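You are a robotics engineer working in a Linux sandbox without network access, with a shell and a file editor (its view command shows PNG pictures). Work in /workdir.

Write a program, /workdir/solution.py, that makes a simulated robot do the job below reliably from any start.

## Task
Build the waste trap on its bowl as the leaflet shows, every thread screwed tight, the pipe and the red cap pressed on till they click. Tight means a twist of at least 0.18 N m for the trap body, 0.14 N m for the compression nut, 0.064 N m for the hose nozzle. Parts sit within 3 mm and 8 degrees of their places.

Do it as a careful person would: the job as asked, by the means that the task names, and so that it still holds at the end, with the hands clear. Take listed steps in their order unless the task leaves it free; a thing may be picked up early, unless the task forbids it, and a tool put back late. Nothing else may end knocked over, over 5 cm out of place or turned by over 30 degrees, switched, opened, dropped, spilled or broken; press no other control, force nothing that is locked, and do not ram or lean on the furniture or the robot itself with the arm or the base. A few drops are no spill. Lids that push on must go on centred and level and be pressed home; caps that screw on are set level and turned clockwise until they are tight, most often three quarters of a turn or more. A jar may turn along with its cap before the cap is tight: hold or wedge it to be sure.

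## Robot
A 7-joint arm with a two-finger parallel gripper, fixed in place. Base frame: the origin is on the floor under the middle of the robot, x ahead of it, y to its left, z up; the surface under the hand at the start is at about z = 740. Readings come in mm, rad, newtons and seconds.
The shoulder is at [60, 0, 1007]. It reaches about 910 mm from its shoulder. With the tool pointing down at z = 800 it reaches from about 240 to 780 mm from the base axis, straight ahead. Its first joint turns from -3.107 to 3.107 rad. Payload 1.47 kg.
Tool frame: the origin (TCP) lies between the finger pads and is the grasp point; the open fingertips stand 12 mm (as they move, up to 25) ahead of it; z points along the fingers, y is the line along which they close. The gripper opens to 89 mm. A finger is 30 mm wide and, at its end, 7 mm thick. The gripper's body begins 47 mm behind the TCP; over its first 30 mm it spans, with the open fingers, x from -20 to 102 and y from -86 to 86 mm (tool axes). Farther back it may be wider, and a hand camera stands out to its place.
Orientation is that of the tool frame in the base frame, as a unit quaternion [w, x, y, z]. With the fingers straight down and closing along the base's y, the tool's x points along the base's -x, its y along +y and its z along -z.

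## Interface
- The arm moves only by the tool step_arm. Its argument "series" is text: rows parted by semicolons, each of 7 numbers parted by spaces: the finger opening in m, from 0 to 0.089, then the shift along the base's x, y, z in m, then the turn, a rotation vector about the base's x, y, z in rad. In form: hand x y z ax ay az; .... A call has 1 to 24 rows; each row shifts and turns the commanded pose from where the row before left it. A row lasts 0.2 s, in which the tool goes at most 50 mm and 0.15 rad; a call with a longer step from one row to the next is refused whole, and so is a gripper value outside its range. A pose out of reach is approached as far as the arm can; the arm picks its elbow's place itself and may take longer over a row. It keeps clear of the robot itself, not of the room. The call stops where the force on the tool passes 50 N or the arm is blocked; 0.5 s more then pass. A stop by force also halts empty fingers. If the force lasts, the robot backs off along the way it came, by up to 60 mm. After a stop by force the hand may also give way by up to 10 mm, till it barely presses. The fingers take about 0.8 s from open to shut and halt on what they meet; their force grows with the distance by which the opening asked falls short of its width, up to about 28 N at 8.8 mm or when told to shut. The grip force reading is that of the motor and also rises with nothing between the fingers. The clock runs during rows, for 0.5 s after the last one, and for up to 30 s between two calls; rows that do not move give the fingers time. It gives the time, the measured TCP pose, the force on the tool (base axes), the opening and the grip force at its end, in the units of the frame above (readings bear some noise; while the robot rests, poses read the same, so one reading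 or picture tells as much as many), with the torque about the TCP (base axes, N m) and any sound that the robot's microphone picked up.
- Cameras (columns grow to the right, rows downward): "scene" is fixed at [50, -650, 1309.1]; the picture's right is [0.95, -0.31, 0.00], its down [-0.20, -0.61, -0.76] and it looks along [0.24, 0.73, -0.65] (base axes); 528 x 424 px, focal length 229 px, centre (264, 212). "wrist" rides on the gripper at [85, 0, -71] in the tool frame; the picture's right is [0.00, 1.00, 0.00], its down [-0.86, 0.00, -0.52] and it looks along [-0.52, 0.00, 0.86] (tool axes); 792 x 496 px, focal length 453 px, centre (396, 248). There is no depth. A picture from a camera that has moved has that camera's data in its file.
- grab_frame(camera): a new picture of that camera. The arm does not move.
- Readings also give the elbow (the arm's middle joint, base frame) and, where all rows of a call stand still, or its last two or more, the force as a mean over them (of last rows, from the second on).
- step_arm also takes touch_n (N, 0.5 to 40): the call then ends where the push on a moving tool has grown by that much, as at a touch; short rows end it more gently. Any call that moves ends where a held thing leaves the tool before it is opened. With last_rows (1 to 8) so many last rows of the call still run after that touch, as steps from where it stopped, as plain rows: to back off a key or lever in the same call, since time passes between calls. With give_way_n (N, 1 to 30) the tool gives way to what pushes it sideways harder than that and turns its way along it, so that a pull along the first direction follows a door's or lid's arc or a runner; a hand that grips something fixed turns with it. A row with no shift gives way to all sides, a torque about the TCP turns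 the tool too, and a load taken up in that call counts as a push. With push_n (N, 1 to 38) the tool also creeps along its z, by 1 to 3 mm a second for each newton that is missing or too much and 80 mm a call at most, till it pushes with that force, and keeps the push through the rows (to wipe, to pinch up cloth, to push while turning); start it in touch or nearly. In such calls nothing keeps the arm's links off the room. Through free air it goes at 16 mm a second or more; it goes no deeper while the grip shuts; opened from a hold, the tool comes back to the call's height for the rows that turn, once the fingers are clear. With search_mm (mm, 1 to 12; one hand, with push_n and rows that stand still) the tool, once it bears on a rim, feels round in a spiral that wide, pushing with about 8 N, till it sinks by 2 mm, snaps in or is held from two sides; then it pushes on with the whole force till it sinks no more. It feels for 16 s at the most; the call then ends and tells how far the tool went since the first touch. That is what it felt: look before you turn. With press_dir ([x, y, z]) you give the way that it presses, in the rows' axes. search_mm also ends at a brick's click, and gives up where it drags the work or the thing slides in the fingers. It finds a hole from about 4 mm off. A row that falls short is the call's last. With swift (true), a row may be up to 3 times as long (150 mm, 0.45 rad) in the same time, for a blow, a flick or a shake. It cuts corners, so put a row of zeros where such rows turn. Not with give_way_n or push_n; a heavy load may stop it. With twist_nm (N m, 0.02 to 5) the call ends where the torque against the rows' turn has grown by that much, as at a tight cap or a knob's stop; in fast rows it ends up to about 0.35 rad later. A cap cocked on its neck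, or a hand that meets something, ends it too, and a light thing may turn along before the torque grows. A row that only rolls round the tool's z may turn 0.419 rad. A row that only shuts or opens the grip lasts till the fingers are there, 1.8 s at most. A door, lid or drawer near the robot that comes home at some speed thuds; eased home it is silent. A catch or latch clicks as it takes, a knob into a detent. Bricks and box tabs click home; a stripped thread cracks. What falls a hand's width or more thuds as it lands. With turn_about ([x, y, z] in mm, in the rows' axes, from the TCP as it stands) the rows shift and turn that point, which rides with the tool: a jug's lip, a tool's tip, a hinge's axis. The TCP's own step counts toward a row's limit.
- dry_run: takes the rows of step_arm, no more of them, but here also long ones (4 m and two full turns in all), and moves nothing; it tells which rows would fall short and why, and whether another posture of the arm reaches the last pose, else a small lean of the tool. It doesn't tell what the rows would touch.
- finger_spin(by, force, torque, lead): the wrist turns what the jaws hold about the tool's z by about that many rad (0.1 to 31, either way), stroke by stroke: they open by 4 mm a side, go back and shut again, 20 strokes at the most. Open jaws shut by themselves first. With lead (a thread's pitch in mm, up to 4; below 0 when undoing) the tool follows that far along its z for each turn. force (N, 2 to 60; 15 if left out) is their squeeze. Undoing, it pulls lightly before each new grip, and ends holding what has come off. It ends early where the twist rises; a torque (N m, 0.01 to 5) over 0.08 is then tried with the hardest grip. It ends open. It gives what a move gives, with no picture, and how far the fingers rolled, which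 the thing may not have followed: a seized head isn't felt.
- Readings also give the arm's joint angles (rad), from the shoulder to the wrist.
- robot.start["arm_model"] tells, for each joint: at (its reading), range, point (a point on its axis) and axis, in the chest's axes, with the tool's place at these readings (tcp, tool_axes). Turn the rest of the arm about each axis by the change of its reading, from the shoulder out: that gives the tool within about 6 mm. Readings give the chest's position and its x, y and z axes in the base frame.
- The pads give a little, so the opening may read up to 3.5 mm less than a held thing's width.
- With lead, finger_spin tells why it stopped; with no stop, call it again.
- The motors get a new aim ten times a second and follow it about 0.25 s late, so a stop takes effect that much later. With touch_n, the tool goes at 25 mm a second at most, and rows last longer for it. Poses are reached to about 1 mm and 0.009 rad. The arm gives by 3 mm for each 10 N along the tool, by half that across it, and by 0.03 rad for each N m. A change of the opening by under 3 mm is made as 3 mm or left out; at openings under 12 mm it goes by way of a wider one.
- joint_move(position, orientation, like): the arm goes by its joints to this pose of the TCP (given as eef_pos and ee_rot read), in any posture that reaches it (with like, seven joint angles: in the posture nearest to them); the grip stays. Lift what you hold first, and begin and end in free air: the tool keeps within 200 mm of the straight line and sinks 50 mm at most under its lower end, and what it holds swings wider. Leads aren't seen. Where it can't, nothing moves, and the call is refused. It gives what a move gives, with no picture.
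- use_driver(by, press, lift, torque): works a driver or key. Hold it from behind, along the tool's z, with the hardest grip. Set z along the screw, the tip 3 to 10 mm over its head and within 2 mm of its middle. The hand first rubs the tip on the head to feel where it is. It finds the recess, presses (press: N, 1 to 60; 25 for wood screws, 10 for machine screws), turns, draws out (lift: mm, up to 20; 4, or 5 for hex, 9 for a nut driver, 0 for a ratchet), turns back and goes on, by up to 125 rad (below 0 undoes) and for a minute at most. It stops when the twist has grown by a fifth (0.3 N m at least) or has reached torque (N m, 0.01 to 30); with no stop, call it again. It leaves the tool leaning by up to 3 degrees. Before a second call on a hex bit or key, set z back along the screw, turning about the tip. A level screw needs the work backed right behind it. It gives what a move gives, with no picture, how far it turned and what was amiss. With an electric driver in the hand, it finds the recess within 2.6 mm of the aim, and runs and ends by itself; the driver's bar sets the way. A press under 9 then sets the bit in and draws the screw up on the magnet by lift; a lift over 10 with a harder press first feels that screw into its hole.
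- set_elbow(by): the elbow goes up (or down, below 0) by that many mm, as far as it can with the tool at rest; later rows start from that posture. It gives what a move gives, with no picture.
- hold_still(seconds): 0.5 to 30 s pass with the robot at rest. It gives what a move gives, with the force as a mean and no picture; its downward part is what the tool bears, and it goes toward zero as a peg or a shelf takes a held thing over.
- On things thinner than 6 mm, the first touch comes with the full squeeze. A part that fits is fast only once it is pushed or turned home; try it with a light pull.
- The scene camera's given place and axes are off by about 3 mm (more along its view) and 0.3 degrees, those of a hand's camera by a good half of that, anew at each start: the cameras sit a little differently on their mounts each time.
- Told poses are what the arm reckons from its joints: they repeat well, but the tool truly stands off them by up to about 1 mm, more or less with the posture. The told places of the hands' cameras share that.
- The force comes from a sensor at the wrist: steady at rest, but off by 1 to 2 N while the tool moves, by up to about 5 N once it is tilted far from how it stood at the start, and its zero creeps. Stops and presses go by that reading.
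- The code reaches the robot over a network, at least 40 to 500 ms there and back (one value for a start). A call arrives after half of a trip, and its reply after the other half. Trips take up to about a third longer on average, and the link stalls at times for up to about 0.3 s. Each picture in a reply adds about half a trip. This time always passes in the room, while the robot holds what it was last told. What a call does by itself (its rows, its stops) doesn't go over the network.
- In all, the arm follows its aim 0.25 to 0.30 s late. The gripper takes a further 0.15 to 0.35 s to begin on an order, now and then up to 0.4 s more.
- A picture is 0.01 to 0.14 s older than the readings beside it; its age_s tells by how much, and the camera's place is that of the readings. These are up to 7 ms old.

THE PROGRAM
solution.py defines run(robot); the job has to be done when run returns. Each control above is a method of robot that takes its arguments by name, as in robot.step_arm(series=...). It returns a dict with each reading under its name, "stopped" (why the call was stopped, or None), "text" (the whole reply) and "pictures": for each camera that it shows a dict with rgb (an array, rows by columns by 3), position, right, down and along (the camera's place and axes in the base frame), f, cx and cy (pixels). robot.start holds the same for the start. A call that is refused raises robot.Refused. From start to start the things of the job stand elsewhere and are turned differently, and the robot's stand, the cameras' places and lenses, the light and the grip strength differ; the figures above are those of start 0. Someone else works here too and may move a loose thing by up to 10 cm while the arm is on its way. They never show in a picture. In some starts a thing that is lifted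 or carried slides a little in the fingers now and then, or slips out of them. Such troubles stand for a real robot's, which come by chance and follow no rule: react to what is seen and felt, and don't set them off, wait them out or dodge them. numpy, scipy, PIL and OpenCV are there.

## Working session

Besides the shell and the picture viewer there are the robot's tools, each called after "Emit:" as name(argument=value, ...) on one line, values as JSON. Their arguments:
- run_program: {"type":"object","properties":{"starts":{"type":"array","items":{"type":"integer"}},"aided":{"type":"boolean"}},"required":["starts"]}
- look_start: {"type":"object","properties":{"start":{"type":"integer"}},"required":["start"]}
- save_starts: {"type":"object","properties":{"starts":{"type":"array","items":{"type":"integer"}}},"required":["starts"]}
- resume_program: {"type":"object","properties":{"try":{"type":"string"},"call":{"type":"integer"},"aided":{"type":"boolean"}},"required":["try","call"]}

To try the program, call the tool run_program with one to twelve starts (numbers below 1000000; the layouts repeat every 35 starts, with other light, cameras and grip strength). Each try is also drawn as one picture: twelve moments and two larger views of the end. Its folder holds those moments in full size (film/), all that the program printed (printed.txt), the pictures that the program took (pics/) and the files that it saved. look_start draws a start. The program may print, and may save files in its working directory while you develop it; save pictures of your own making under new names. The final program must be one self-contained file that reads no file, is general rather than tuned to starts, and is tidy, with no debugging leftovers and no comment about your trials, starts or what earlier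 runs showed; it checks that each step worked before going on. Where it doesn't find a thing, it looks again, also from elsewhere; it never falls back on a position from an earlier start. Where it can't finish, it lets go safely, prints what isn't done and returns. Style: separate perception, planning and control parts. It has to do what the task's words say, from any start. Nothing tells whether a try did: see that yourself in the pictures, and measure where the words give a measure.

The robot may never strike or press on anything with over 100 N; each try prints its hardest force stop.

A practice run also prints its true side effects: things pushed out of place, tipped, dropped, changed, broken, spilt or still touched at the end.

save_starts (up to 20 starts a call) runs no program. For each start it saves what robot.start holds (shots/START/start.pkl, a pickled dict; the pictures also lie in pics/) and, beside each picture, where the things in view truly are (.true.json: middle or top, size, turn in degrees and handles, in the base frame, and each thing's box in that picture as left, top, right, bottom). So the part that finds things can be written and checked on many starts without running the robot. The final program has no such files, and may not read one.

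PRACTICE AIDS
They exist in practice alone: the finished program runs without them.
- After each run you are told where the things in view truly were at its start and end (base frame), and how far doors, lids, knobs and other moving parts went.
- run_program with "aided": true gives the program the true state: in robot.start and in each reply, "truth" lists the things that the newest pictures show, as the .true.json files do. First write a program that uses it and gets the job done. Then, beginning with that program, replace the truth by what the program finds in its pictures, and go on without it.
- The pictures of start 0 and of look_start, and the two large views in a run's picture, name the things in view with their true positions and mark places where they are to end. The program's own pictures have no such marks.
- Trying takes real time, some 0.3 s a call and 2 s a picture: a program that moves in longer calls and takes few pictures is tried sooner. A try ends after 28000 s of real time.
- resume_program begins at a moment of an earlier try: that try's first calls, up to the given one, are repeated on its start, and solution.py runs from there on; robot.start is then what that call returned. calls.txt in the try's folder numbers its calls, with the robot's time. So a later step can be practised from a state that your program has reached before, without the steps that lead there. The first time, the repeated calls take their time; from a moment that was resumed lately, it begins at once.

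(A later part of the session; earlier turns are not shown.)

```bash
cd /workdir && cat dev/src/15_kit.py dev/src/40_plan.py
```

```text
def fingertip(opening):
    """How far the fingertips stand ahead of the TCP."""
    return np.sqrt(55 ** 2 - (opening / 2 - 9.2) ** 2) - 29.8


@functools.lru_cache(maxsize=None)
def fingers(opening):
    """Both fingers in the tool frame: pads, the ribs behind them, and knuckles."""
    tip, pieces = fingertip(opening), []
    for side in (-1, 1):
        for half_width, ys, zs in ((15, (0, 7), (-36, 0)), (9, (7, 14), (-45, -10)), (13, (3, 29), (-62, -33))):
            pieces.append(Block((-half_width, half_width), side * (opening / 2 + np.array(ys)), tip + np.array(zs)))
    return Shape(*pieces)


CAMERA = Pose([85, 0, -71], pitched(deg(-31.11)) @ yawed(deg(90)))      # in the tool frame, as designed
PALM = Shape(Block((-20, 20), (-86, 86), (-95, -47)), Block((-38, 38), (-52, 52), (-165, -77)),
             Block((-47, 47), (-14, 14), (-28, 2), CAMERA), Block((20, 95), (-25, 25), (-135, -85)),
             Lathe([(0, -280), (48, -280), (48, -165), (0, -165)]))


# ======================================================================================
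# The kit
# ======================================================================================

class Paint(enum.IntEnum):
    CLOTH, WOOD, GREY, GREEN, BLUE, RED, BROWN, BLACK = range(8)


@dataclass(eq=False)
class Part:
    name: str
    shape: Shape
    paint: Paint
    seat: Pose                  # its place in the finished trap, in the stand's frame
    mouth: float                # how far over its seat it first meets the trap
    ring: bool = False          # it is thin and flat, and waits on a peg
    keyed: bool = False         # it has a side branch, so its turn about its axis matters
    lead_in: float = 0.0        # how far short of its mark it should come tight, since tightening what goes on it turns it on
    laid: float = np.pi / 2     # the tilt at which to lay it on its side, so that it stays there
    aslant: bool = False        # it may be set on the trap with the hand at a slant, and finished from above
    clicks: bool = False        # it is a push fit
    grip: tuple = None          # to hold it across: radius of the band, and the fingertips' height on it
    wall: tuple = None          # to hold a ring by its wall: inner and outer radius
    lean: float = 0.0           # how far the hand leans to get under that wall while the ring is on its peg
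    thread: float = 0.0         # how far it sinks while it is screwed on
    twist: float = 0.0          # the twist at which it counts as tight (N m)
    firm: float = 0.0           # the twist that takes it to the end of its thread, so that it stays tight
    thumb: tuple = None         # to press it down with the fingertips: their opening, and their height on it

    def by_wall(self, width):
        """Whether fingers that are so far apart hold it by its wall."""
        return self.ring and width < self.wall[0]


BRANCH = 66.0       # from the pipe's axis to its spigot's
THREAD_ANGLE = 6 * np.pi        # how far each thread turns till it is tight
PEG = 26.0          # height of the rings on their pegs
BOSS = 2.0          # how far a peg stands up inside its ring

SEAL = Part('sealing ring', SEALING_RING, Paint.BLACK, Pose([0, 0, 46]), 15,
            ring=True, wall=(24.4, 28.9), lean=deg(22), thumb=(52, SEALING_RING.height))
TRAP = Part('trap body', BODY, Paint.GREY, Pose([0, 0, 50], yawed(deg(90))), 11,
            keyed=True, lead_in=deg(2), grip=(24.8, 56), thread=9, twist=0.18, firm=0.32)
WASHER = Part('compression washer', BLUE_WASHER, Paint.BLUE, Pose([0, 0, 116.2]), 3.8,
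              ring=True, wall=(20, 22.7), thumb=(40, BLUE_WASHER.height))
LOCKNUT = Part('compression nut', NUT, Paint.GREY, Pose([0, 0, 109]), 11,
               grip=(28.3, 3), thread=9, twist=0.14, firm=0.3)
INLET = Part('inlet pipe', PIPE, Paint.GREY, Pose([0, 0, 90], yawed(deg(180))), 37,
             keyed=True, aslant=True, clicks=True, grip=(27.3, 77), thumb=(15, 80))
SPOUT = Part('hose nozzle', NOZZLE, Paint.GREY, Pose([-BRANCH, 0, 151]), 11,
             laid=deg(100), aslant=True, grip=(14.3, 3), thread=7, twist=0.064, firm=0.18)
PLUG = Part('red cap', CAP, Paint.RED, Pose([-BRANCH, 0, 175]), 10,
            laid=deg(102), aslant=True, clicks=True, grip=(11.8, 2), thumb=(0, CAP.height))
GASKET = Part('flat washer', FLAT_WASHER, Paint.BROWN, Pose([0, 0, 170]), 10,
              ring=True, grip=(22.9, -0.3), wall=(18.3, 22.9), thumb=(15, FLAT_WASHER.height))
PARTS = (SEAL, TRAP, WASHER, LOCKNUT, INLET, SPOUT, PLUG, GASKET)       # in the leaflet's order


@dataclass
class Grasp:
    part: Part
    hold: Pose          # the part in the tool frame
    width: float        # the opening at which the pads meet it
    opening: float      # the opening to come and go with

    @property
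    def by_wall(self):
        return self.part.by_wall(self.width)

    def tool(self, pose):
        return pose @ self.hold.inverse()


@dataclass
class Transfer:
    grasp: Grasp
    rest: Pose = None   # where the part is set down on the table; None if it goes onto the trap


def lowest_corner(R, offsets, width):
    """The height of the fingers' lowest corner over the point that they hold, which lies at offsets from their tips."""
    return -offsets @ R[2] - 15 * abs(R[2, 0]) - (width / 2 + 11) * abs(R[2, 1])


def between_pads(offsets, points, margin):
    """How many of some points lie between the pads, for each offset of their origin from the fingertips."""
    x, _, z = np.moveaxis(offsets[:, None] + points, -1, 0)
    return np.sum((np.abs(x) < 15 + margin) & (z < margin) & (z > -34), 1)


def pinches(part, pose, outward, tilts=None, aslant=True):
    """Ways to grip a rigid part across its axis: tool poses, widths and costs.

    With tilts, the part is to be set down on the table at one of them; without, it is to go onto the trap.
    The hand is then to stand upright, unless it may be aslant.
    """
    across = np.cross(UP, pose.axis if abs(pose.axis[2]) < 0.99 else outward)
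    across = unit(across - pose.axis * (across @ pose.axis))
    frames = np.column_stack([np.cross(across, pose.axis), across, pose.axis]) @ yawed(deg(np.arange(0, 360, 15)))
    drums, floor = part.shape.pieces[0].drums, pose.apply(part.shape.cloud(6))[:, 2].min()
    widest, slants = drums[:, 0].max(), deg(np.arange(-70, 71, 10) if aslant else [0])
    drums = drums[drums[:, 2] - drums[:, 1] > 9] if tilts else drums[drums[:, 0] == part.grip[0]]
    offsets = np.array(list(itertools.product(np.arange(-12, 12.1, 1.5), [0], -np.arange(1.5, 25, 1.5))))
    found = []
    for (radius, low, high), tilt, slant in itertools.product(drums, tilts or [0], slants):
        held, lying, count = pitched(slant - tilt) @ DOWN, abs(np.sin(tilt)) > 0.5, (high - low) // 25 + 1
        wider = np.array([[side * np.sqrt(r ** 2 - radius ** 2), 0, z] for r, a, b in part.shape.pieces[0].drums if r > radius + 0.3
                          for side in (-1, 0, 1) for z in np.linspace(a, b, 6)]).reshape(-1, 3)
        turns = frames @ held
        turns = turns[(turns[:, 2, 2] < -0.3) & (np.abs(turns[:, 2, 1]) < 0.55)]
        turns = turns[np.abs(turns[:, :, 1] @ pose.R[:, 0]) > 0.9] if part.keyed and lying else turns
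        for site in low + (high - low) * (np.arange(count) + 0.5) / count:
            contact = between_pads(offsets, np.outer(np.arange(low + 0.5, high) - site, held[2]), -0.7)
            free = between_pads(offsets, (wider - site * UP) @ held, 1.5) == 0
            costs = np.where(free & (contact >= 6), 0.06 * np.maximum(14 - contact, 0), np.inf) + slant ** 2 * (1 if tilts else 2)
            costs += 0.01 * np.abs(offsets[:, 0]) + 0.004 * np.abs(offsets[:, 2] + 9) + 0.004 * abs(site - part.shape.height / 2)
            if tilts:
                under = widest if lying else part.shape.height - site if tilt else site
                drop = np.maximum(-under - lowest_corner(pitched(slant) @ DOWN, offsets, 0), 0)
                costs += np.where(drop < (0.4 * MOST_DROP if lying else MOST_DROP), 0.05 * drop, np.inf) + 0.01 * (widest - radius)
            centre = pose.p + site * pose.axis
            for R in turns:
                clear = centre[2] + lowest_corner(R, offsets, 2 * radius) > floor + 1.4
                left = np.where(clear, costs + angle_between(R[:, 2], -UP) ** 2, np.inf)
                for _ in range(5):
                    if np.isfinite(left.min()):
                        offset = offsets[left.argmin()]
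                        found.append((centre - R @ (offset + fingertip(2 * radius) * UP), R, 2 * radius, left.min()))
                        left[np.linalg.norm(offsets - offset, axis=1) < 4] = np.inf
    p, R, widths, costs = map(np.array, zip(*found)) if found else np.zeros((4, 0))
    return Pose(p, R), widths, costs


def level_pinches(centre, across, width, banks=(0,)):
    """Ways to grip something with the fingers side by side, or banked to one side, and the hand at any slant."""
    across = unit(across * [1, 1, 0])
    frame = np.column_stack([np.cross(across, UP), across, UP])
    banks, slants, flips, depths = (a.ravel() for a in np.meshgrid(banks, deg(np.arange(-60, 61, 10)), (0, np.pi), (-4, 2, 8)))
    turns = frame @ turn(np.outer(banks, X)) @ pitched(slants) @ DOWN @ yawed(flips)
    tools = Pose(centre - turns[:, :, 2] * (fingertip(width) - depths)[:, None], turns)
    return tools, np.full(len(tools), width), slants ** 2 + banks ** 2 - 0.03 * depths


def fetching_pinches(part, pose):
    """Yields ways to grip a lying part that serve only to fetch it nearer: by its two ends, or by its side branch."""
    if part.shape.height < 75:
        yield level_pinches(pose.p + pose.axis * part.shape.height / 2, pose.axis, part.shape.height)
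    if part.keyed:
        piece = part.shape.pieces[-1]
        (radius, low, high), branch = max(piece.drums, key=lambda drum: drum[0]), pose @ piece.frame
        yield level_pinches(branch.p + branch.axis * (low + high) / 2, np.cross(UP, branch.axis), 2 * radius,
                            deg(np.arange(-30, 31, 10)))


def all_round(pose, tools):
    """Tool poses given in a ring's frame, repeated at every turn about its axis."""
    return Pose.stack([pose @ Pose(R=yawed(yaw)) @ tool for tool in tools for yaw in deg(np.arange(0, 360, 15))])


def ring_grips(part, pose):
    """Ways to take a ring: by its wall with one finger inside it, or across if it is stiff enough while on its peg."""
    if part.grip and on_peg(pose):
        width = 2 * part.grip[0]
        tools = all_round(pose, [Pose((part.grip[1] + fingertip(width)) * UP, DOWN)])
        return tools, np.full(len(tools), width), np.zeros(len(tools))
    inner, outer = part.wall
    chord = np.sqrt(inner ** 2 - 15 ** 2)       # where the inner pad's corners meet the wall
    width, tools, costs = outer - chord, [], []
    ways = [(part.lean, BOSS + 0.6)] if on_peg(pose) else itertools.product(deg([0, 11, 22]), (0.6, 1.6, 2.6))
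    for lean, height in ways:
        R = turn(-lean * X) @ DOWN
        tip = np.array([0, chord + 0.4, height]) - R @ [0, 0.85 - width / 2, fingertip(width)]
        tools += [Pose(tip, R), Pose(tip, R @ yawed(np.pi))]
        costs.append(0.5 * lean + 0.3 * height)
    tools = all_round(pose, tools)
    return tools, np.full(len(tools), width), np.repeat(costs, len(tools) // len(costs))


def on_peg(pose):
    return abs(pose.p[2] - TABLE - PEG) < 2.5 and pose.tilt < deg(8)


def resting_turn(grasp, tilts):
    """The rotation of a held part, but for its yaw, that has its axis at one of some tilts and the hand most upright."""
    hold = grasp.hold
    R = pitched(min(wrap(np.array(tilts) + np.arctan2(hold.axis[0], -hold.axis[2])), key=abs)) @ DOWN @ hold.R
    return swing(R[:, 2], UP) @ R if grasp.part.ring else R


class Relief:
    """The heights of things on a grid over the table, each widened by two cells."""

    CELL, COUNT = 9.0, 280

    def __init__(self, things):
        heights = np.full((self.COUNT, self.COUNT), TABLE)
        for shape, pose in things:
            points = pose.apply(shape.cloud(6))
            np.maximum.at(heights, self.cells(points), points[:, 2])
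        self.heights = ndimage.maximum_filter(heights, 5)

    def cells(self, points):
        return tuple(np.moveaxis(np.clip(points[..., :2] / self.CELL + self.COUNT / 2, 0, self.COUNT - 1).astype(int), -1, 0))

    def under(self, points):
        return self.heights[self.cells(points)]


MOST_DROP = 10.0        # how far over the table a part may be let go when the fingers reach lower than it
WALL_SQUEEZE = 5.5      # how much narrower than a ring's wall the fingers are told to shut
WALL_SLACK = 5.5        # how much wider than a ring's wall the fingers come
SLACKS = (14, 4), (8, 1)    # how much wider than a rigid part they come, and the room they need then
STANDOFF = 50.0         # how far from a grasp the hand stops to look
HOVER = 22.0            # how far over the trap a part waits while both are measured
HEADROOM = 20.0         # how far over other things a part is carried
PITFALLS = {SPOUT: INLET, PLUG: INLET, GASKET: SPOUT}      # parts that would be lost in another, or caught round it, if they fell on it


class Planner:
    """Chooses views, routes, grasps and resting places that the arm can reach without touching anything."""

    def __init__(self, chain, world):
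        self.chain, self.world = chain, world
        self.failed = []        # tool poses from which a grip or a look went wrong
        self.overrun = deg(5)   # how far past the yaw at which it was set on the trap body comes tight

    def outward(self, point):
        return heading(bearing(point - self.chain.shoulder))

    # ---- reach and clearance

    def reach(self, tools, then=()):
        """Postures for tool poses and what each costs; infinite where they, or the poses that follow, fail."""
        q, reached = self.chain.solve(tools)
        points = self.chain.forward(q)[1]
        room = self.arm_room(q)
        for later in then:
            later_q, later_reached = self.chain.solve(later, q, rounds=12)
            reached, room = reached & later_reached, np.minimum(room, self.arm_room(later_q))
        for failed in self.failed:
            reached &= (np.linalg.norm(tools.p - failed.p, axis=1) > 70) | (np.einsum('nij,ij->n', tools.R, failed.R) < 2.85)
        strain = 0.02 * q[:, 6] ** 2 + 0.1 * q[:, 4] ** 2 + 0.5 * np.maximum(0.3 - np.abs(q[:, 5]), 0)
        strain += 5 * np.maximum(self.chain.stretch(points) - 0.95, 0) + 0.01 * np.maximum(25 - room, 0)
        return q, np.where(reached & (np.abs(q[:, 6]) < 2.75) & (room > 0), strain, np.inf)

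    def arm_room(self, q):
        """The room round the forearm and the wrist, whose housing stands out along the sixth axis."""
        _, joints, axes = self.chain.forward(q)
        shares = np.linspace(0, 1, 6)[:, None]
        lines = [(joints[:, 3], joints[:, 4]), (joints[:, 4] - 40 * axes[:, 5], joints[:, 4] + 40 * axes[:, 5])]
        points = np.concatenate([a[:, None] * (1 - shares) + b[:, None] * shares for a, b in lines], 1)
< truncated lines 275-406 >
...np.maximum(deg(42) - angle_between(rays[:, None], rays), 0)
        best = np.unravel_index(pairs.argmin(), pairs.shape)
        return [(tools[k], q[k]) for (tools, q, _), k in zip((first, second), best)] if np.isfinite(pairs.min()) else []

    # ---- grasps

    def sound_grasps(self, part, pose, tools, widths, slack, margin):
        """For each tool pose, what gripping the part there costs; infinite if it can't be done."""
        cost = self.reach(tools.backed(STANDOFF), (tools, tools.shifted(40 * UP)))[1]
        for width in np.unique(widths):
            for opening, back, own in ((width, 0, -0.3), (width + slack, 0, 1.5), (width + slack, 18, 1.5),
                                       (width + slack, STANDOFF, 4)):
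                some = np.flatnonzero((widths == width) & np.isfinite(cost))
                if not len(some):
                    break
                at = tools[some].backed(back)
                points = at.apply(np.vstack([fingers(round(opening + 1)).cloud(6), PALM.cloud(14)]))
                if part.ring and on_peg(pose):
                    good = clearance(points, self.world.covers(part), 10.0) > margin
                elif part.ring:
                    below, beside = self.hand_room(at, opening, part)
                    good = (below > -1) & (beside > -0.5)
                    cost[some] += 0.05 * (np.maximum(8 - beside, 0) + np.maximum(4 - below, 0))
                else:
                    good = clearance(points, [(part.shape, pose)], 5.0) > own
                    below, beside = self.hand_room(at[good], opening, part)
                    good[good] = (below > 1.2) & (beside > margin)
                cost[some[~good]] = np.inf
        return cost

    def grasps(self, part, pose, tools, widths, costs):
        """Yields sound grasps out of those given, the cheap ones and those with more room first."""
        order = np.argsort(costs)
        for slack, margin in [(WALL_SLACK, 1.5)] if part.by_wall(widths.max(initial=0)) else SLACKS:
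            seen = set()
            for first in range(0, len(order), 100):
                some = np.array([k for k in order[first:first + 100] if tools.R[k].round(2).tobytes() not in seen])
                if not len(some):
                    continue
                total = costs[some] + self.sound_grasps(part, pose, tools[some], widths[some], slack, margin)
                for k in some[np.argsort(total)][:np.isfinite(total).sum()]:
                    if tools.R[k].round(2).tobytes() not in seen:
                        seen.add(tools.R[k].round(2).tobytes())
                        yield Grasp(part, tools[k].inverse() @ pose, widths[k], widths[k] + slack)

    def over_seat(self, grasp):
        """The best pose in which to set a held part on the trap, at its seat's height, or None.

        The camera has to have the trap in view. The pipe may go in at another yaw, since it can be turned afterwards.
        """
        part, seat = grasp.part, self.world.seat(grasp.part)
        _, down, along = CAMERA.local(grasp.hold.apply(-(HOVER + 10) * UP))
        if abs(down) > 0.5 * along:
            return None
        yaws = np.array([part.lead_in + self.overrun]) if part is TRAP else deg(np.arange(-180, 180, 15))
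        poses = seat @ Pose(np.zeros((len(yaws), 3)), yawed(yaws))
        tools = grasp.tool(poses)
        cost = self.reach(tools.shifted((part.mouth + HOVER) * UP), [tools])[1]
        room = self.hand_room(tools.shifted((part.mouth + 7 if part.ring else 3 * part.clicks) * UP), grasp.opening, part)[1]
        cost += np.where(room > (-10 if grasp.by_wall else 0.5), 0.03 * np.maximum(10 - room, 0), np.inf)
        cost += (0.2 * (yaws != 0) + 0.05 * np.abs(yaws)) * part.keyed
        return poses[cost.argmin()] if np.isfinite(cost.min()) else None

    def from_above(self, part, opening, pose, height, roll=0.0, across=None):
        """The best tool pose straight over a part on the trap, with the fingertips at a height over its foot, or None.

        It leaves room to turn the part clockwise by a roll, and has the fingers across a direction if it can.
        """
        tools = Pose(np.tile(pose.p + (height + fingertip(opening)) * UP, (24, 1)), yawed(deg(np.arange(0, 360, 15))) @ DOWN)
        own = [(Shape(*part.shape.pieces[1:]), pose)] if part.keyed else []
        room = np.minimum(self.hand_room(tools, opening, part, own)[1], 12)
        q, cost = self.reach(tools.backed(STANDOFF), [tools])
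        cost += 0.05 * (room.max() - room) + np.where(np.abs(q[:, 6] + roll) < 2.75, 0, np.inf)
        cost += 0 if across is None else 0.5 * (tools.R[:, :, 0] @ across) ** 2
        for share in (1 / 3, 2 / 3, 1):
            cost += 0.1 * (12 - clearance(Pose(tools.p, yawed(-share * roll) @ tools.R).apply(PALM.cloud(14)), self.world.leaflet, 12.0))
        return tools[cost.argmin()] if np.isfinite(cost.min()) else None

    def above_floor(self, grasp, pose):
        """A part's pose, raised as far as the fingers need to stay off the table."""
        below = self.hand_room(Pose.stack([grasp.tool(pose)]), grasp.opening, grasp.part)[0][0]
        return pose if grasp.part.ring else pose.shifted(max(1.2 - below, 0) * UP)

    def free_roll(self, tool, q, grasp, limit):
        """The range of the last joint over which the hand can turn without touching anything."""
        rolls = np.linspace(-limit, limit, 59)
        tools = Pose(np.tile(tool.p - grasp.part.thread * UP, (len(rolls), 1)), yawed(q[6] - rolls) @ tool.R)
        palms = tools.apply(PALM.cloud(14))
        barred = rolls[clearance(palms, self.world.obstacles(grasp.part)) < 12]
        return max([-limit, *barred[barred < q[6]] + 0.1]), min([limit, *barred[barred > q[6]] - 0.1])

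    def rate_places(self, part, points):
        """How good places are to grip a part at (roomy, easy to reach, far from edges), and whether it can be set down there."""
        world, inside = self.world, inside_by(self.world.outline, points)
        level = np.minimum(inside - 25, world.from_slab_edges(points))
        room = clearance(points[:, None] + np.outer([10, 40, 80], UP), world.obstacles(part), 200.0)
        merit = np.minimum(room, 120) + np.minimum(level, part.shape.radius + 30)
        merit += 0.3 * (np.minimum(inside, 180) + np.minimum(flat_distance(points, world.stand.p), 230))
        need = np.minimum(part.shape.radius + 15, 45)
        return merit - 0.25 * np.abs(flat_distance(points, self.chain.shoulder) - 510), (level > need - 10) & (room > need)

    def spots(self, part, origin):
        """Places to set a part down; first the good ones that are near an origin and the trap."""
        radii, angles = (a.ravel() for a in np.meshgrid(np.arange(380, 641, 20), deg(np.arange(-70, 131, 2))))
        points = self.chain.shoulder * [1, 1, 0] + radii[:, None] * heading(angles)
        points[:, 2] = self.world.floor(points)
        merit, fit = self.rate_places(part, points)
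        merit = np.where(fit, merit - 0.06 * (flat_distance(points, self.world.stand.p) + flat_distance(points, origin)), -np.inf)
        found = []
        while np.isfinite(merit.max()) and len(found) < 12:
            found.append(points[merit.argmax()])
            merit[flat_distance(points, found[-1]) < 40] = -np.inf
        return np.array(found).reshape(-1, 3)

    def resting_place(self, grasp, R, spots):
        """The best pose in which to set a held part down, at some yaw of a rotation, or None."""
        world, shape = self.world, grasp.part.shape
        R = yawed(deg(np.arange(0, 360, 20))) @ R
        ranks, R = np.repeat(np.arange(len(spots)), len(R)), np.tile(R, (len(spots), 1, 1))
        poses = Pose(spots[ranks] - (R @ shape.middle) * [1, 1, 0] - np.min(R[:, 2] @ shape.cloud(8).T, 1)[:, None] * UP, R)
        points = poses.apply(shape.cloud(8))
        feet = points[:, points[0, :, 2] < points[0, :, 2].min() + SLAB + 1] if len(points) else points
        good = np.all((world.floor(feet) == spots[ranks, 2:]) & (world.from_slab_edges(feet) > 4), 1)
        good &= clearance(points, world.obstacles(grasp.part), 10.0) > 8
        if not good.any():
            return None
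        poses, tools = poses[good], grasp.tool(poses[good])
        cost = self.reach(tools.shifted(30 * UP), (tools, tools.backed(STANDOFF)))[1]
        cost += 0.03 * ranks[good] + 0.6 * np.sum(poses.axis * self.outward(poses.p), 1)
        for k in np.argsort(cost)[:np.isfinite(cost).sum()]:
            drop = max(world.floor(poses.p[k]) - tools[k].apply(fingers(round(grasp.opening)).cloud(6))[:, 2].min(), 0)
            below, beside = self.hand_room(tools[[k]].shifted(drop * UP), grasp.opening, grasp.part)
            if beside > 8 and below > -1 and drop < MOST_DROP + 1:
                return poses[k]
        return None

    def approachable(self, grasp, pose, start):
        """Whether a route leads from a posture to the standoff of a grasp."""
        q = self.chain.solve(Pose.stack([grasp.tool(pose).backed(STANDOFF)]))[0][0]
        return self.route(start, q, grasp.opening, None) is not None

    def way_up(self, grasp, pose):
        """The shift by which to take a part up: along its peg, aslant out from under the trap, or else straight up."""
        part, tool = grasp.part, grasp.tool(pose)
        if part is INLET and pose.tilt < deg(20):
            return 40 * pose.axis
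        bulk, points = tool.apply(self.bulk(grasp.width, grasp)), pose.apply(part.shape.cloud(8))
        if np.min(points[:, 2] - self.world.floor(points)) > 4 or clearance(bulk + 25 * UP, self.world.tower()) > 12:
            return 25 * UP
        return self.way_out(tool, grasp.width, grasp)

    def goes_low(self, grasp, pose, rest):
        """Whether a part can be carried to a resting place without being raised high."""
        ends = Pose.stack([grasp.tool(pose).shifted(self.way_up(grasp, pose)), grasp.tool(rest).shifted(30 * UP)])
        q = self.chain.solve(ends)[0]
        return self.low_way(ends[0], q[0], ends[1], q[1], grasp) is not None

    def transfer(self, part, pose, start):
        """What to do next with a loose part: onto the trap if that can be done, else a step toward it. None if neither."""
        spots, high = self.spots(part, pose.p), []
        for grasp, R in self.moves(part, pose):
            end = self.over_seat(grasp) if R is None else self.resting_place(grasp, R, spots)
            if end is not None and self.approachable(grasp, pose, start):
                if R is None or self.goes_low(grasp, pose, end):
                    return Transfer(grasp, None if R is None else end)
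                high.append(Transfer(grasp, end))
                if len(high) == 12:
                    break
        return high[0] if high else None

    def moves(self, part, pose):
        """Yields grasps, each with the rotation in which to set the part down, or None to take it to the trap.

        The best is to take it there with the hand upright, if need be after standing it up. Then come taking it
        there aslant, laying it on its side, and merely fetching it nearer.
        """
        def moved(tilts, aslant):
            ways = ring_grips(part, pose) if part.ring else pinches(part, pose, self.outward(pose.p), tilts, aslant)
            for grasp in itertools.islice(self.grasps(part, pose, *ways), 40):
                yield grasp, tilts and resting_turn(grasp, tilts)

        if part is not INLET:
            yield from moved(None, False)
            yield from moved([0], True)
        if part.aslant:
            yield from moved(None, True)
        if not part.ring:
            yield from moved([part.laid, -part.laid], True)
            yield from moved([np.pi], True) if pose.axis[2] < -0.9 else ()
            for ways in fetching_pinches(part, pose) if abs(pose.axis[2]) < 0.3 else ():
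                yield from ((grasp, pose.R) for grasp in self.grasps(part, pose, *ways))

    # ---- shoves

    def slides(self, part, pose):
        """Shifts by which a part can slide over the table or down off a slab, the one to the best place first."""
        world, points, things = self.world, pose.apply(part.shape.cloud(6)), self.world.obstacles(part)
        if np.min(points[:, 2] - world.floor(points)) > 4:
            return []
        shifts = np.concatenate([length * heading(deg(np.arange(0, 360, 20))) for length in (35, 60, 85)])
        swept = np.concatenate([points + share * shifts[:, None] for share in np.linspace(0.1, 1, 10)], 1)
        free = clearance(swept, things) > min(clearance(points, things), 2) - 1
        free &= np.min(swept[..., 2] - world.floor(swept.reshape(-1, 3)).reshape(swept.shape[:2]), 1) > -5
        places = np.append(pose.apply(part.shape.middle)[:2], points[:, 2].min()) + np.vstack([shifts, np.zeros(3)])
        merit = self.rate_places(part, places)[0]
        free &= (merit[:-1] > merit[-1] + 5) & (inside_by(world.outline, places[:-1]) > 40)
        return shifts[free][np.argsort(-merit[:-1][free])]

    def shove(self, part, pose, start):
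        """How to slide a part that can't be gripped where it lies: a pose for the shut fingers, and their shift. None if there is none.

        The fingertips go down to the floor behind it, or inside a ring.
        """
        points = pose.apply(part.shape.cloud(4))
        foot = np.append(pose.apply(part.shape.middle)[:2], points[:, 2].min() + 1)
        yaws, slants, leads = (a.ravel() for a in np.meshgrid(deg(np.arange(0, 360, 30)), deg(np.arange(-45, 46, 15)),
                                                              np.arange(-part.shape.radius - 20, 12, 4)))
        for shift in self.slides(part, pose):
            way, turns = unit(shift), yawed(bearing(shift) + yaws) @ pitched(slants) @ DOWN
            corners = np.outer(-15 * np.sign(turns[:, 2, 0].round(2)), X) + fingertip(0) * UP
            tools = Pose(foot + np.outer(leads, way) - np.einsum('nij,nj->ni', turns, corners), turns)
            gaps = [fingers(0).distance(at.inverse().apply(points)).min(1) for at in (tools, tools.backed(8), tools.shifted(7 * way))]
            some = np.flatnonzero((gaps[0] > 2.5) & (gaps[1] > 2.5) & (gaps[2] < 0))
            if not len(some):
                continue
            tools = tools[some]
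            stations = [tools, tools.backed(18), tools.shifted(shift / 2), tools.shifted(shift), tools.shifted(shift).backed(STANDOFF)]
            q, cost = self.reach(tools.backed(STANDOFF), stations)
            cost += slants[some] ** 2 + 0.5 * np.abs(np.cos(yaws[some])) * (leads[some] < -10)
            for at in stations:
                below, beside = self.hand_room(at, 0, part)
                cost += np.where((below > 0) & (beside > 1), 0.03 * np.maximum(8 - beside, 0), np.inf)
            for k in np.argsort(cost)[:min(np.isfinite(cost).sum(), 3)]:
                if self.route(start, q[k], 0, None) is not None:
                    return tools[k], shift
        return None
```

```bash
cd /workdir && cat dev/pk.py; cat dev/src/50_control.py
```

```text
import pickle,cv2,numpy as np,sys,glob
sys.path.insert(0,'/workdir/dev')
from mont import mont
def path(run,k): a,b=run.split('_'); return f'/workdir/runs/{a}_start{b}/p{k:03d}.pk'
def raw(run,k): return pickle.load(open(path(run,k),'rb'))
def img(run,k): return cv2.imdecode(raw(run,k)['png'],1)
def picture(run,k,world=None):
    import trap,wrap as dev
    d=raw(run,k); w=world or trap.World()
    g=None if world else dev.restore(w,d['state'])
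    d['rgb']=cv2.imdecode(d['png'],1); p=trap.Picture(d,w.lens,trap.Pose(*d['tool']),d['w']); p.rgb=d['rgb']; p.truth=d['truth']; p.grasp=g
    return p,w
if __name__=='__main__':
    crop=None; args=sys.argv[3:]
    if args[0].startswith('c'): crop=list(map(int,args[0][1:].split(','))); args=args[1:]
    ims=[img(a.split(':')[0],int(a.split(':')[1]))[:,:,::-1] for a in args]
    if crop: ims=[i[crop[1]:crop[3],crop[0]:crop[2]] for i in ims]
    mont([np.ascontiguousarray(i) for i in ims],int(sys.argv[1]),'/workdir/out/m.png',float(sys.argv[2]),args)


# ======================================================================================
# Control
# ======================================================================================

class Setback(Exception):
    """A step didn't work out, and things have to be looked at anew."""


class Arm:
    """The robot's controls, in terms of poses. It keeps both the pose last asked for (aim) and the one measured."""

    def __init__(self, robot):
        self.robot, self.clicks = robot, 0
        self.read(robot.start)
        self.aim, self.opening = self.pose, self.width

    def read(self, reply):
        w, *vector = reply['ee_rot']
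        self.pose = Pose(reply['eef_pos'], Rotation.from_quat([*vector, w]).as_matrix())
        self.q, self.width, self.squeeze = np.array(reply['joint angles']), reply['grip_width'], reply['finger_force']
        self.force, self.torque = np.array(reply.get('mean force', reply['force'])), np.array(reply['wrist_torque'])

    def call(self, control, **arguments):
        try:
            reply = getattr(self.robot, control)(**arguments)
        except self.robot.Refused as refusal:
            self.aim = self.pose
            raise Setback(f'a move was refused ({refusal})') from None
        heard = ' '.join(line for line in reply['text'].splitlines() if line.startswith('heard'))
        self.clicks += 'snap' in heard or 'click' in heard
        if 'eef_pos' in reply:
            self.read(reply)
        return reply

    def follow(self, poses, **options):
        """Goes through poses, a row for each. Gives why it was stopped, or None."""
        for first in range(0, len(poses), 24):
            rows, start = [], self.aim
            for pose in poses[first:first + 24]:
                shift, twist = np.round(pose.p - self.aim.p, 1), np.round(turn_vector(pose.R @ self.aim.R.T), 3)
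                rows.append(' '.join(f'{x:.4f}' for x in (self.opening / 1000, *shift / 1000, *twist)))
                self.aim = Pose(self.aim.p + shift, turn(twist) @ self.aim.R)
            reply = self.call('step_arm', series='; '.join(rows), **options)
            stop = reply['stopped'] or ('out of reach' if 'out of reach' in reply['text'] else None)
            if stop:
                way, on_line = unit(self.aim.p - start.p), "on the row's line" in reply['text']
                self.aim = Pose(start.p + way * (way @ (self.pose.p - start.p)), self.aim.R) if on_line else self.pose
                return stop
        return None

    def trace(self, goals, stride, **options):
        """Goes straight from one pose to the next, at most so many mm a row."""
        poses = [self.aim]
        for goal in goals:
            last = poses[-1]
            shift, twist = goal.p - last.p, turn_vector(goal.R @ last.R.T)
            count = int(max(np.linalg.norm(shift) / stride, np.linalg.norm(twist) / 0.1)) + 1
            poses += [Pose(last.p + share * shift, turn(share * twist) @ last.R) for share in np.arange(1, count + 1) / count]
        return self.follow(poses[1:], **options)

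    def glide(self, goal, stride=25.0, **options):
        return self.trace([goal], stride, **options)

    def shift(self, by, stride=25.0, **options):
        return self.glide(self.aim.shifted(by), stride, **options)

    @property
    def empty(self):
        return self.width < 1.2 or self.squeeze < 4

    def rest(self, rows=2):
        self.follow([self.aim] * rows)
        return self.force

    def set_opening(self, opening):
        if abs(opening - self.opening) > 0.1:
            self.opening = np.clip(opening, 0, 89)
            self.rest(1)

    def go_by_joints(self, tool, q):
        *vector, w = Rotation.from_matrix(tool.R).as_quat()
        stop = self.call('joint_move', position=tool.p.tolist(), orientation=[w, *vector], like=q.tolist())['stopped']
        self.aim = self.pose if stop else tool
        return stop

    def spin(self, angle, twist, pitch):
        """Screws on with the hardest grip, and ends open. Gives whether the twist came up to the one asked for."""
        reply = self.call('finger_spin', by=angle, force=60, torque=twist, lead=pitch)
        self.aim, self.opening = self.pose, self.width
        return 'rose to the torque' in reply['text']

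    def frame(self):
        return self.call('grab_frame', camera='wrist')['pictures']['wrist']


class Hand:
    """What the arm does with things: carrying, gripping, setting down, screwing and pressing."""

    ROLL_LIMIT = 2.9        # of the last joint
    BRISK = 0.145           # how far the hand turns in a row where a thread runs free
    LAST_TURN = 1.3         # the roll that is kept in hand for tightening
    REGRIP = 9.0            # how much wider than a part the fingers open between two strokes

    def __init__(self, arm, planner):
        self.arm, self.planner, self.world = arm, planner, planner.world
        self.grasp = None

    @property
    def held(self):
        """The pose of the part in the hand."""
        return self.arm.pose @ self.grasp.hold

    @property
    def upright(self):
        return angle_between(self.arm.pose.axis, -UP) < deg(6)

    # ---- moving

    def travel(self, tool, q=None):
        """Goes to a tool pose by a way that is clear of everything. A hand that is hemmed in edges out first."""
        arm, planner = self.arm, self.planner
        q = planner.chain.solve(Pose.stack([tool]))[0][0] if q is None else q
        for _ in range(3):
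            if self.grasp and self.carry(tool, q) or self.go_over(tool, q):
                return
            arm.shift(planner.way_out(arm.pose, arm.opening, self.grasp), 4, touch_n=8)
            self.check_hold()
        planner.failed.append(tool)
        raise Setback('there is no clear way')

    def carry(self, tool, q):
        """Carries the held part low and slowly, so that it has not far to fall. False if that doesn't get it there."""
        arm = self.arm
        way = self.planner.low_way(arm.aim, arm.q, tool, q, self.grasp)
        if way is None:
            return False
        stop = arm.trace(way, 40, touch_n=8)
        self.check_hold()
        if stop:
            nearest = np.argmin([np.linalg.norm(pose.p - arm.pose.p) for pose in way])
            arm.glide(way[max(nearest - 1, 0)], 8)
        return not stop

    def go_over(self, tool, q):
        """Goes high over everything: by the joints, or where that is refused in rows along the same way. False if there is none."""
        arm, chain = self.arm, self.planner.chain
        route = self.planner.route(arm.q, q, arm.opening, self.grasp)
        for posture in route or ():
            goal = tool if posture is route[-1] else chain.forward(posture)[0][0]
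            try:
                stop = arm.go_by_joints(goal, posture)
            except Setback:
                stop = arm.trace([*chain.forward(np.linspace(arm.q, posture, 12)[1:-1])[0], goal], 25)
            self.check_hold()
            if stop:
                self.planner.failed.append(tool)
                raise Setback(f'the arm was stopped on its way ({stop})')
        return route is not None

    def picture(self, past_load=False):
        self.arm.rest(1)
        self.check_hold()
        load = joined((self.grasp.part.shape, self.grasp.hold)) if past_load and self.grasp else None
        return Picture(self.arm.frame(), self.world.lens, self.arm.pose, self.arm.width, load)

    def withdraw(self, by=STANDOFF):
        self.arm.glide(self.arm.aim.backed(min(by, 12)), 4)
        if by > 12:
            self.arm.glide(self.arm.aim.backed(by - 12))

    def back_off(self):
        """Gets the hand, and what it holds, away from whatever is close to it."""
        arm, grasp = self.arm, self.grasp
        below, beside = self.planner.hand_room(Pose.stack([arm.pose]), arm.width)
        if grasp and clearance(self.held.apply(grasp.part.shape.cloud(8)), self.world.tower()) < 5:
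            arm.shift((grasp.part.mouth + 10) * UP, 4, touch_n=20)
        elif not grasp and (below < 12 or beside < 20):
            self.withdraw(40)

    # ---- gripping

    def holds(self, grasp):
        return not self.arm.empty and grasp.width - 4 < self.arm.width < grasp.width + 2.5

    def check_hold(self):
        arm, grasp = self.arm, self.grasp
        if grasp is None or self.holds(grasp):
            return
        arm.rest(4)
        if arm.empty:
            self.world.left[grasp.part], self.grasp = self.held, None
            raise Setback('it has left the fingers')
        if not self.holds(grasp):
            grasp.width, grasp.opening = arm.width + 1, max(grasp.opening, arm.width + 9)
            raise Setback('it has shifted in the fingers')

    def squeeze(self, grasp):
        self.arm.set_opening(grasp.width - WALL_SQUEEZE if grasp.part.ring else 0)
        return self.holds(grasp)

    def feel(self, goal, stride, force, expected):
        """Goes toward a goal till something is felt. A touch well short of where it is expected may be noise, and is tried again."""
        arm, way = self.arm, unit(goal.p - self.arm.aim.p)
        for _ in range(4):
            start = arm.pose.p
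            felt = arm.glide(goal, stride, touch_n=force)
            if not felt or (expected.p - arm.pose.p) @ way < 1.5 or (arm.pose.p - start) @ way < 1:
                break
        return felt

    def close_on(self, grasp, pose):
        """Goes in from the standoff and shuts the fingers on a part. Inside a soft ring, a finger feels for the floor."""
        arm, tool, wall = self.arm, grasp.tool(pose), grasp.by_wall
        near, past = (tool.shifted(8 * pose.axis), tool.shifted(-3.5 * pose.axis)) if wall else (tool.backed(10), tool)
        felt = arm.glide(near, 5, touch_n=6) or self.feel(past, 0.8 if wall else 2, 1.5 if wall else 4, tool)
        if felt and (tool.p - arm.pose.p) @ tool.axis > 2.8 or not self.squeeze(grasp):
            arm.set_opening(grasp.opening)
            self.withdraw()
            self.planner.failed.append(tool.backed(STANDOFF))
            raise Setback('the fingers missed it')
        self.grasp = Grasp(grasp.part, grasp.hold if wall and felt else arm.pose.inverse() @ pose, grasp.width, grasp.opening)

    def lift(self):
        """Draws the part off its peg, if it is on one, and up."""
        part, way = self.grasp.part, self.planner.way_up(self.grasp, self.held)
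        self.world.loose.pop(part, None)
        self.world.perched.pop(part, None)
        self.arm.shift(way, 4)
        self.check_hold()

    def let_go(self):
        """Opens and withdraws. A soft ring may cling to the finger inside it; then it is gripped again."""
        arm, grasp = self.arm, self.grasp
        if grasp is None:
            return
        self.world.left[grasp.part], self.grasp = self.held, None
        arm.set_opening(grasp.width + 12 if grasp.by_wall else grasp.opening)
        if grasp.by_wall:
            self.withdraw(14)
            self.grasp = grasp if self.squeeze(grasp) else None
        self.withdraw(STANDOFF - 25 * grasp.part.ring)

    def set_down(self, rest):
        """Lowers the held part onto the table till it, or a finger, touches, and lets go."""
        part = self.grasp.part
        self.touch_down(self.grasp.tool(rest).shifted(MOST_DROP * UP), 2, MOST_DROP + 12)
        self.let_go()
        if self.grasp is None:
            self.world.loose[part] = rest

    def shove(self, tool, shift):
        """Goes in from the standoff with the fingers shut, feels for the floor, and sweeps along just over it."""
        arm = self.arm
        felt = arm.glide(tool.backed(10), 5, touch_n=6) or arm.glide(tool, 1, touch_n=3) or arm.shift(-4 * UP, 0.8, touch_n=2)
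        if not felt or np.linalg.norm(arm.pose.p - tool.p) < 5:
            arm.shift(1.2 * UP)
            arm.shift(shift, 4, touch_n=6)
            arm.shift(-2 * unit(shift))
        self.withdraw()

    # ---- pressing

    def press(self, force, floor, till_click=False):
        """Pushes straight down in small steps, up to a force or till the TCP is down at a height, and eases off.

        The arm yields aslant under a load, so each step leads against that, and gives way to any push from the side.
        Gives the greatest force.
        """
        arm = self.arm
        zero, start, clicks = arm.rest(), arm.aim, arm.clicks
        slant, most = self.planner.chain.yielding(arm.q), 0.0
        for _ in range(70):
            load = arm.force - zero
            most = max(most, load[2])
            if load[2] > force or arm.pose.p[2] < floor or (till_click and arm.clicks > clicks):
                break
            step = 0.25 * load * [1, 1, 0] - np.clip(0.45 * (force - load[2]), 0.7, 2.0) * (slant if load[2] > 1 else UP)
            righted = turn(0.5 * turn_vector(start.R @ arm.pose.R.T) * (load[2] > 5))
            if arm.follow([Pose(arm.aim.p + step, righted @ arm.aim.R)]):
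                break
        if most > 5:
            arm.glide(Pose(arm.pose.p, start.R), 5)
        return most

    def touch_down(self, tool, force, reach):
        """Comes down on a tool pose, and past it by a reach. Gives how far over the pose something was felt, or None."""
        arm = self.arm
        arm.glide(tool.shifted(5 * UP), 3, touch_n=force + 2)
        felt = self.feel(tool.shifted(-reach * UP), 1, force, tool)
        self.check_hold()
        return arm.pose.p[2] - tool.p[2] if felt else None

    # ---- screwing

    def turn_by(self, angle, stride, axis, lead, **options):
        """Turns the hand about an upright axis, clockwise from above, and sinks by the lead (mm for each rad)."""
        count = int(abs(angle) / stride - 1e-6) + 1
        start, roll = self.arm.aim, self.arm.q[6]
        poses = [start.turned(yawed(-a), axis).shifted(-lead * a * UP) for a in angle * np.arange(1, count + 1) / count]
        stop = self.arm.follow(poses, **options)
        return self.arm.q[6] - roll, stop

    def regrip(self, axis, roll):
        """Opens, brings the last joint to a roll, and grips again with the TCP on the axis."""
        arm, grasp, held = self.arm, self.grasp, self.held
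        arm.set_opening(grasp.width + self.REGRIP)
        arm.glide(Pose([*axis[:2], arm.pose.p[2]], swing(arm.aim.axis, -UP) @ arm.aim.R))
        self.turn_by(roll - arm.q[6], 0.4, arm.aim.p, 0)
        arm.set_opening(0)
        grasp.hold = arm.pose.inverse() @ held
        self.check_hold()

    def screw(self, free):
        """Screws the held part on: briskly for an angle that is known to be free, then with care. Gives whether it came tight."""
        arm, part = self.arm, self.grasp.part
        axis, lead = self.held.p, part.thread / THREAD_ANGLE
        low, high = self.planner.free_roll(arm.pose, arm.q, self.grasp, self.ROLL_LIMIT)
        while free > 0.1:
            if arm.q[6] > high - 0.45:
                self.regrip(axis, low)
            done, stop = self.turn_by(min(free, high - arm.q[6]), self.BRISK, axis, lead, twist_nm=part.firm)
            free = 0 if stop else free - max(done, 0.1)
        for _ in range(20):
            if arm.q[6] > high - self.LAST_TURN:
                self.regrip(axis, (low + high - self.LAST_TURN) / 2)
            if self.tighten(part):
                return True
        return False

    def tighten(self, part):
        """Turns a part on a little, and firmly home if it is then tight. Gives whether it is.

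        The firm twist is tried in short turns, since the stand may slip round before it is reached.
        """
        spin = functools.partial(self.arm.spin, pitch=2 * np.pi * part.thread / THREAD_ANGLE)
        if not spin(0.6, 1.15 * part.twist):
            return False
        spin(0.25, part.firm)
        return spin(0.25, part.firm) or spin(0.15, 1.15 * part.twist)

    def unscrew(self):
        """Undoes the held part, stroke by stroke, till it comes away at a light pull."""
        arm, part = self.arm, self.grasp.part
        axis, lead = self.held.p, part.thread / THREAD_ANGLE
        low, high = self.planner.free_roll(arm.pose, arm.q, self.grasp, self.ROLL_LIMIT)
        for angle in (THREAD_ANGLE + 0.8, np.pi, np.pi):
            while angle > 0.1:
                if arm.q[6] < low + 0.45:
                    self.regrip(axis, high)
                angle += min(self.turn_by(-min(angle, arm.q[6] - low), self.BRISK, axis, lead)[0], -0.1)
            start = arm.aim
            if not arm.shift(6 * UP, 1, touch_n=4):
                return self.lift()
            arm.glide(start, 2)
        raise Setback('it does not come undone')
```

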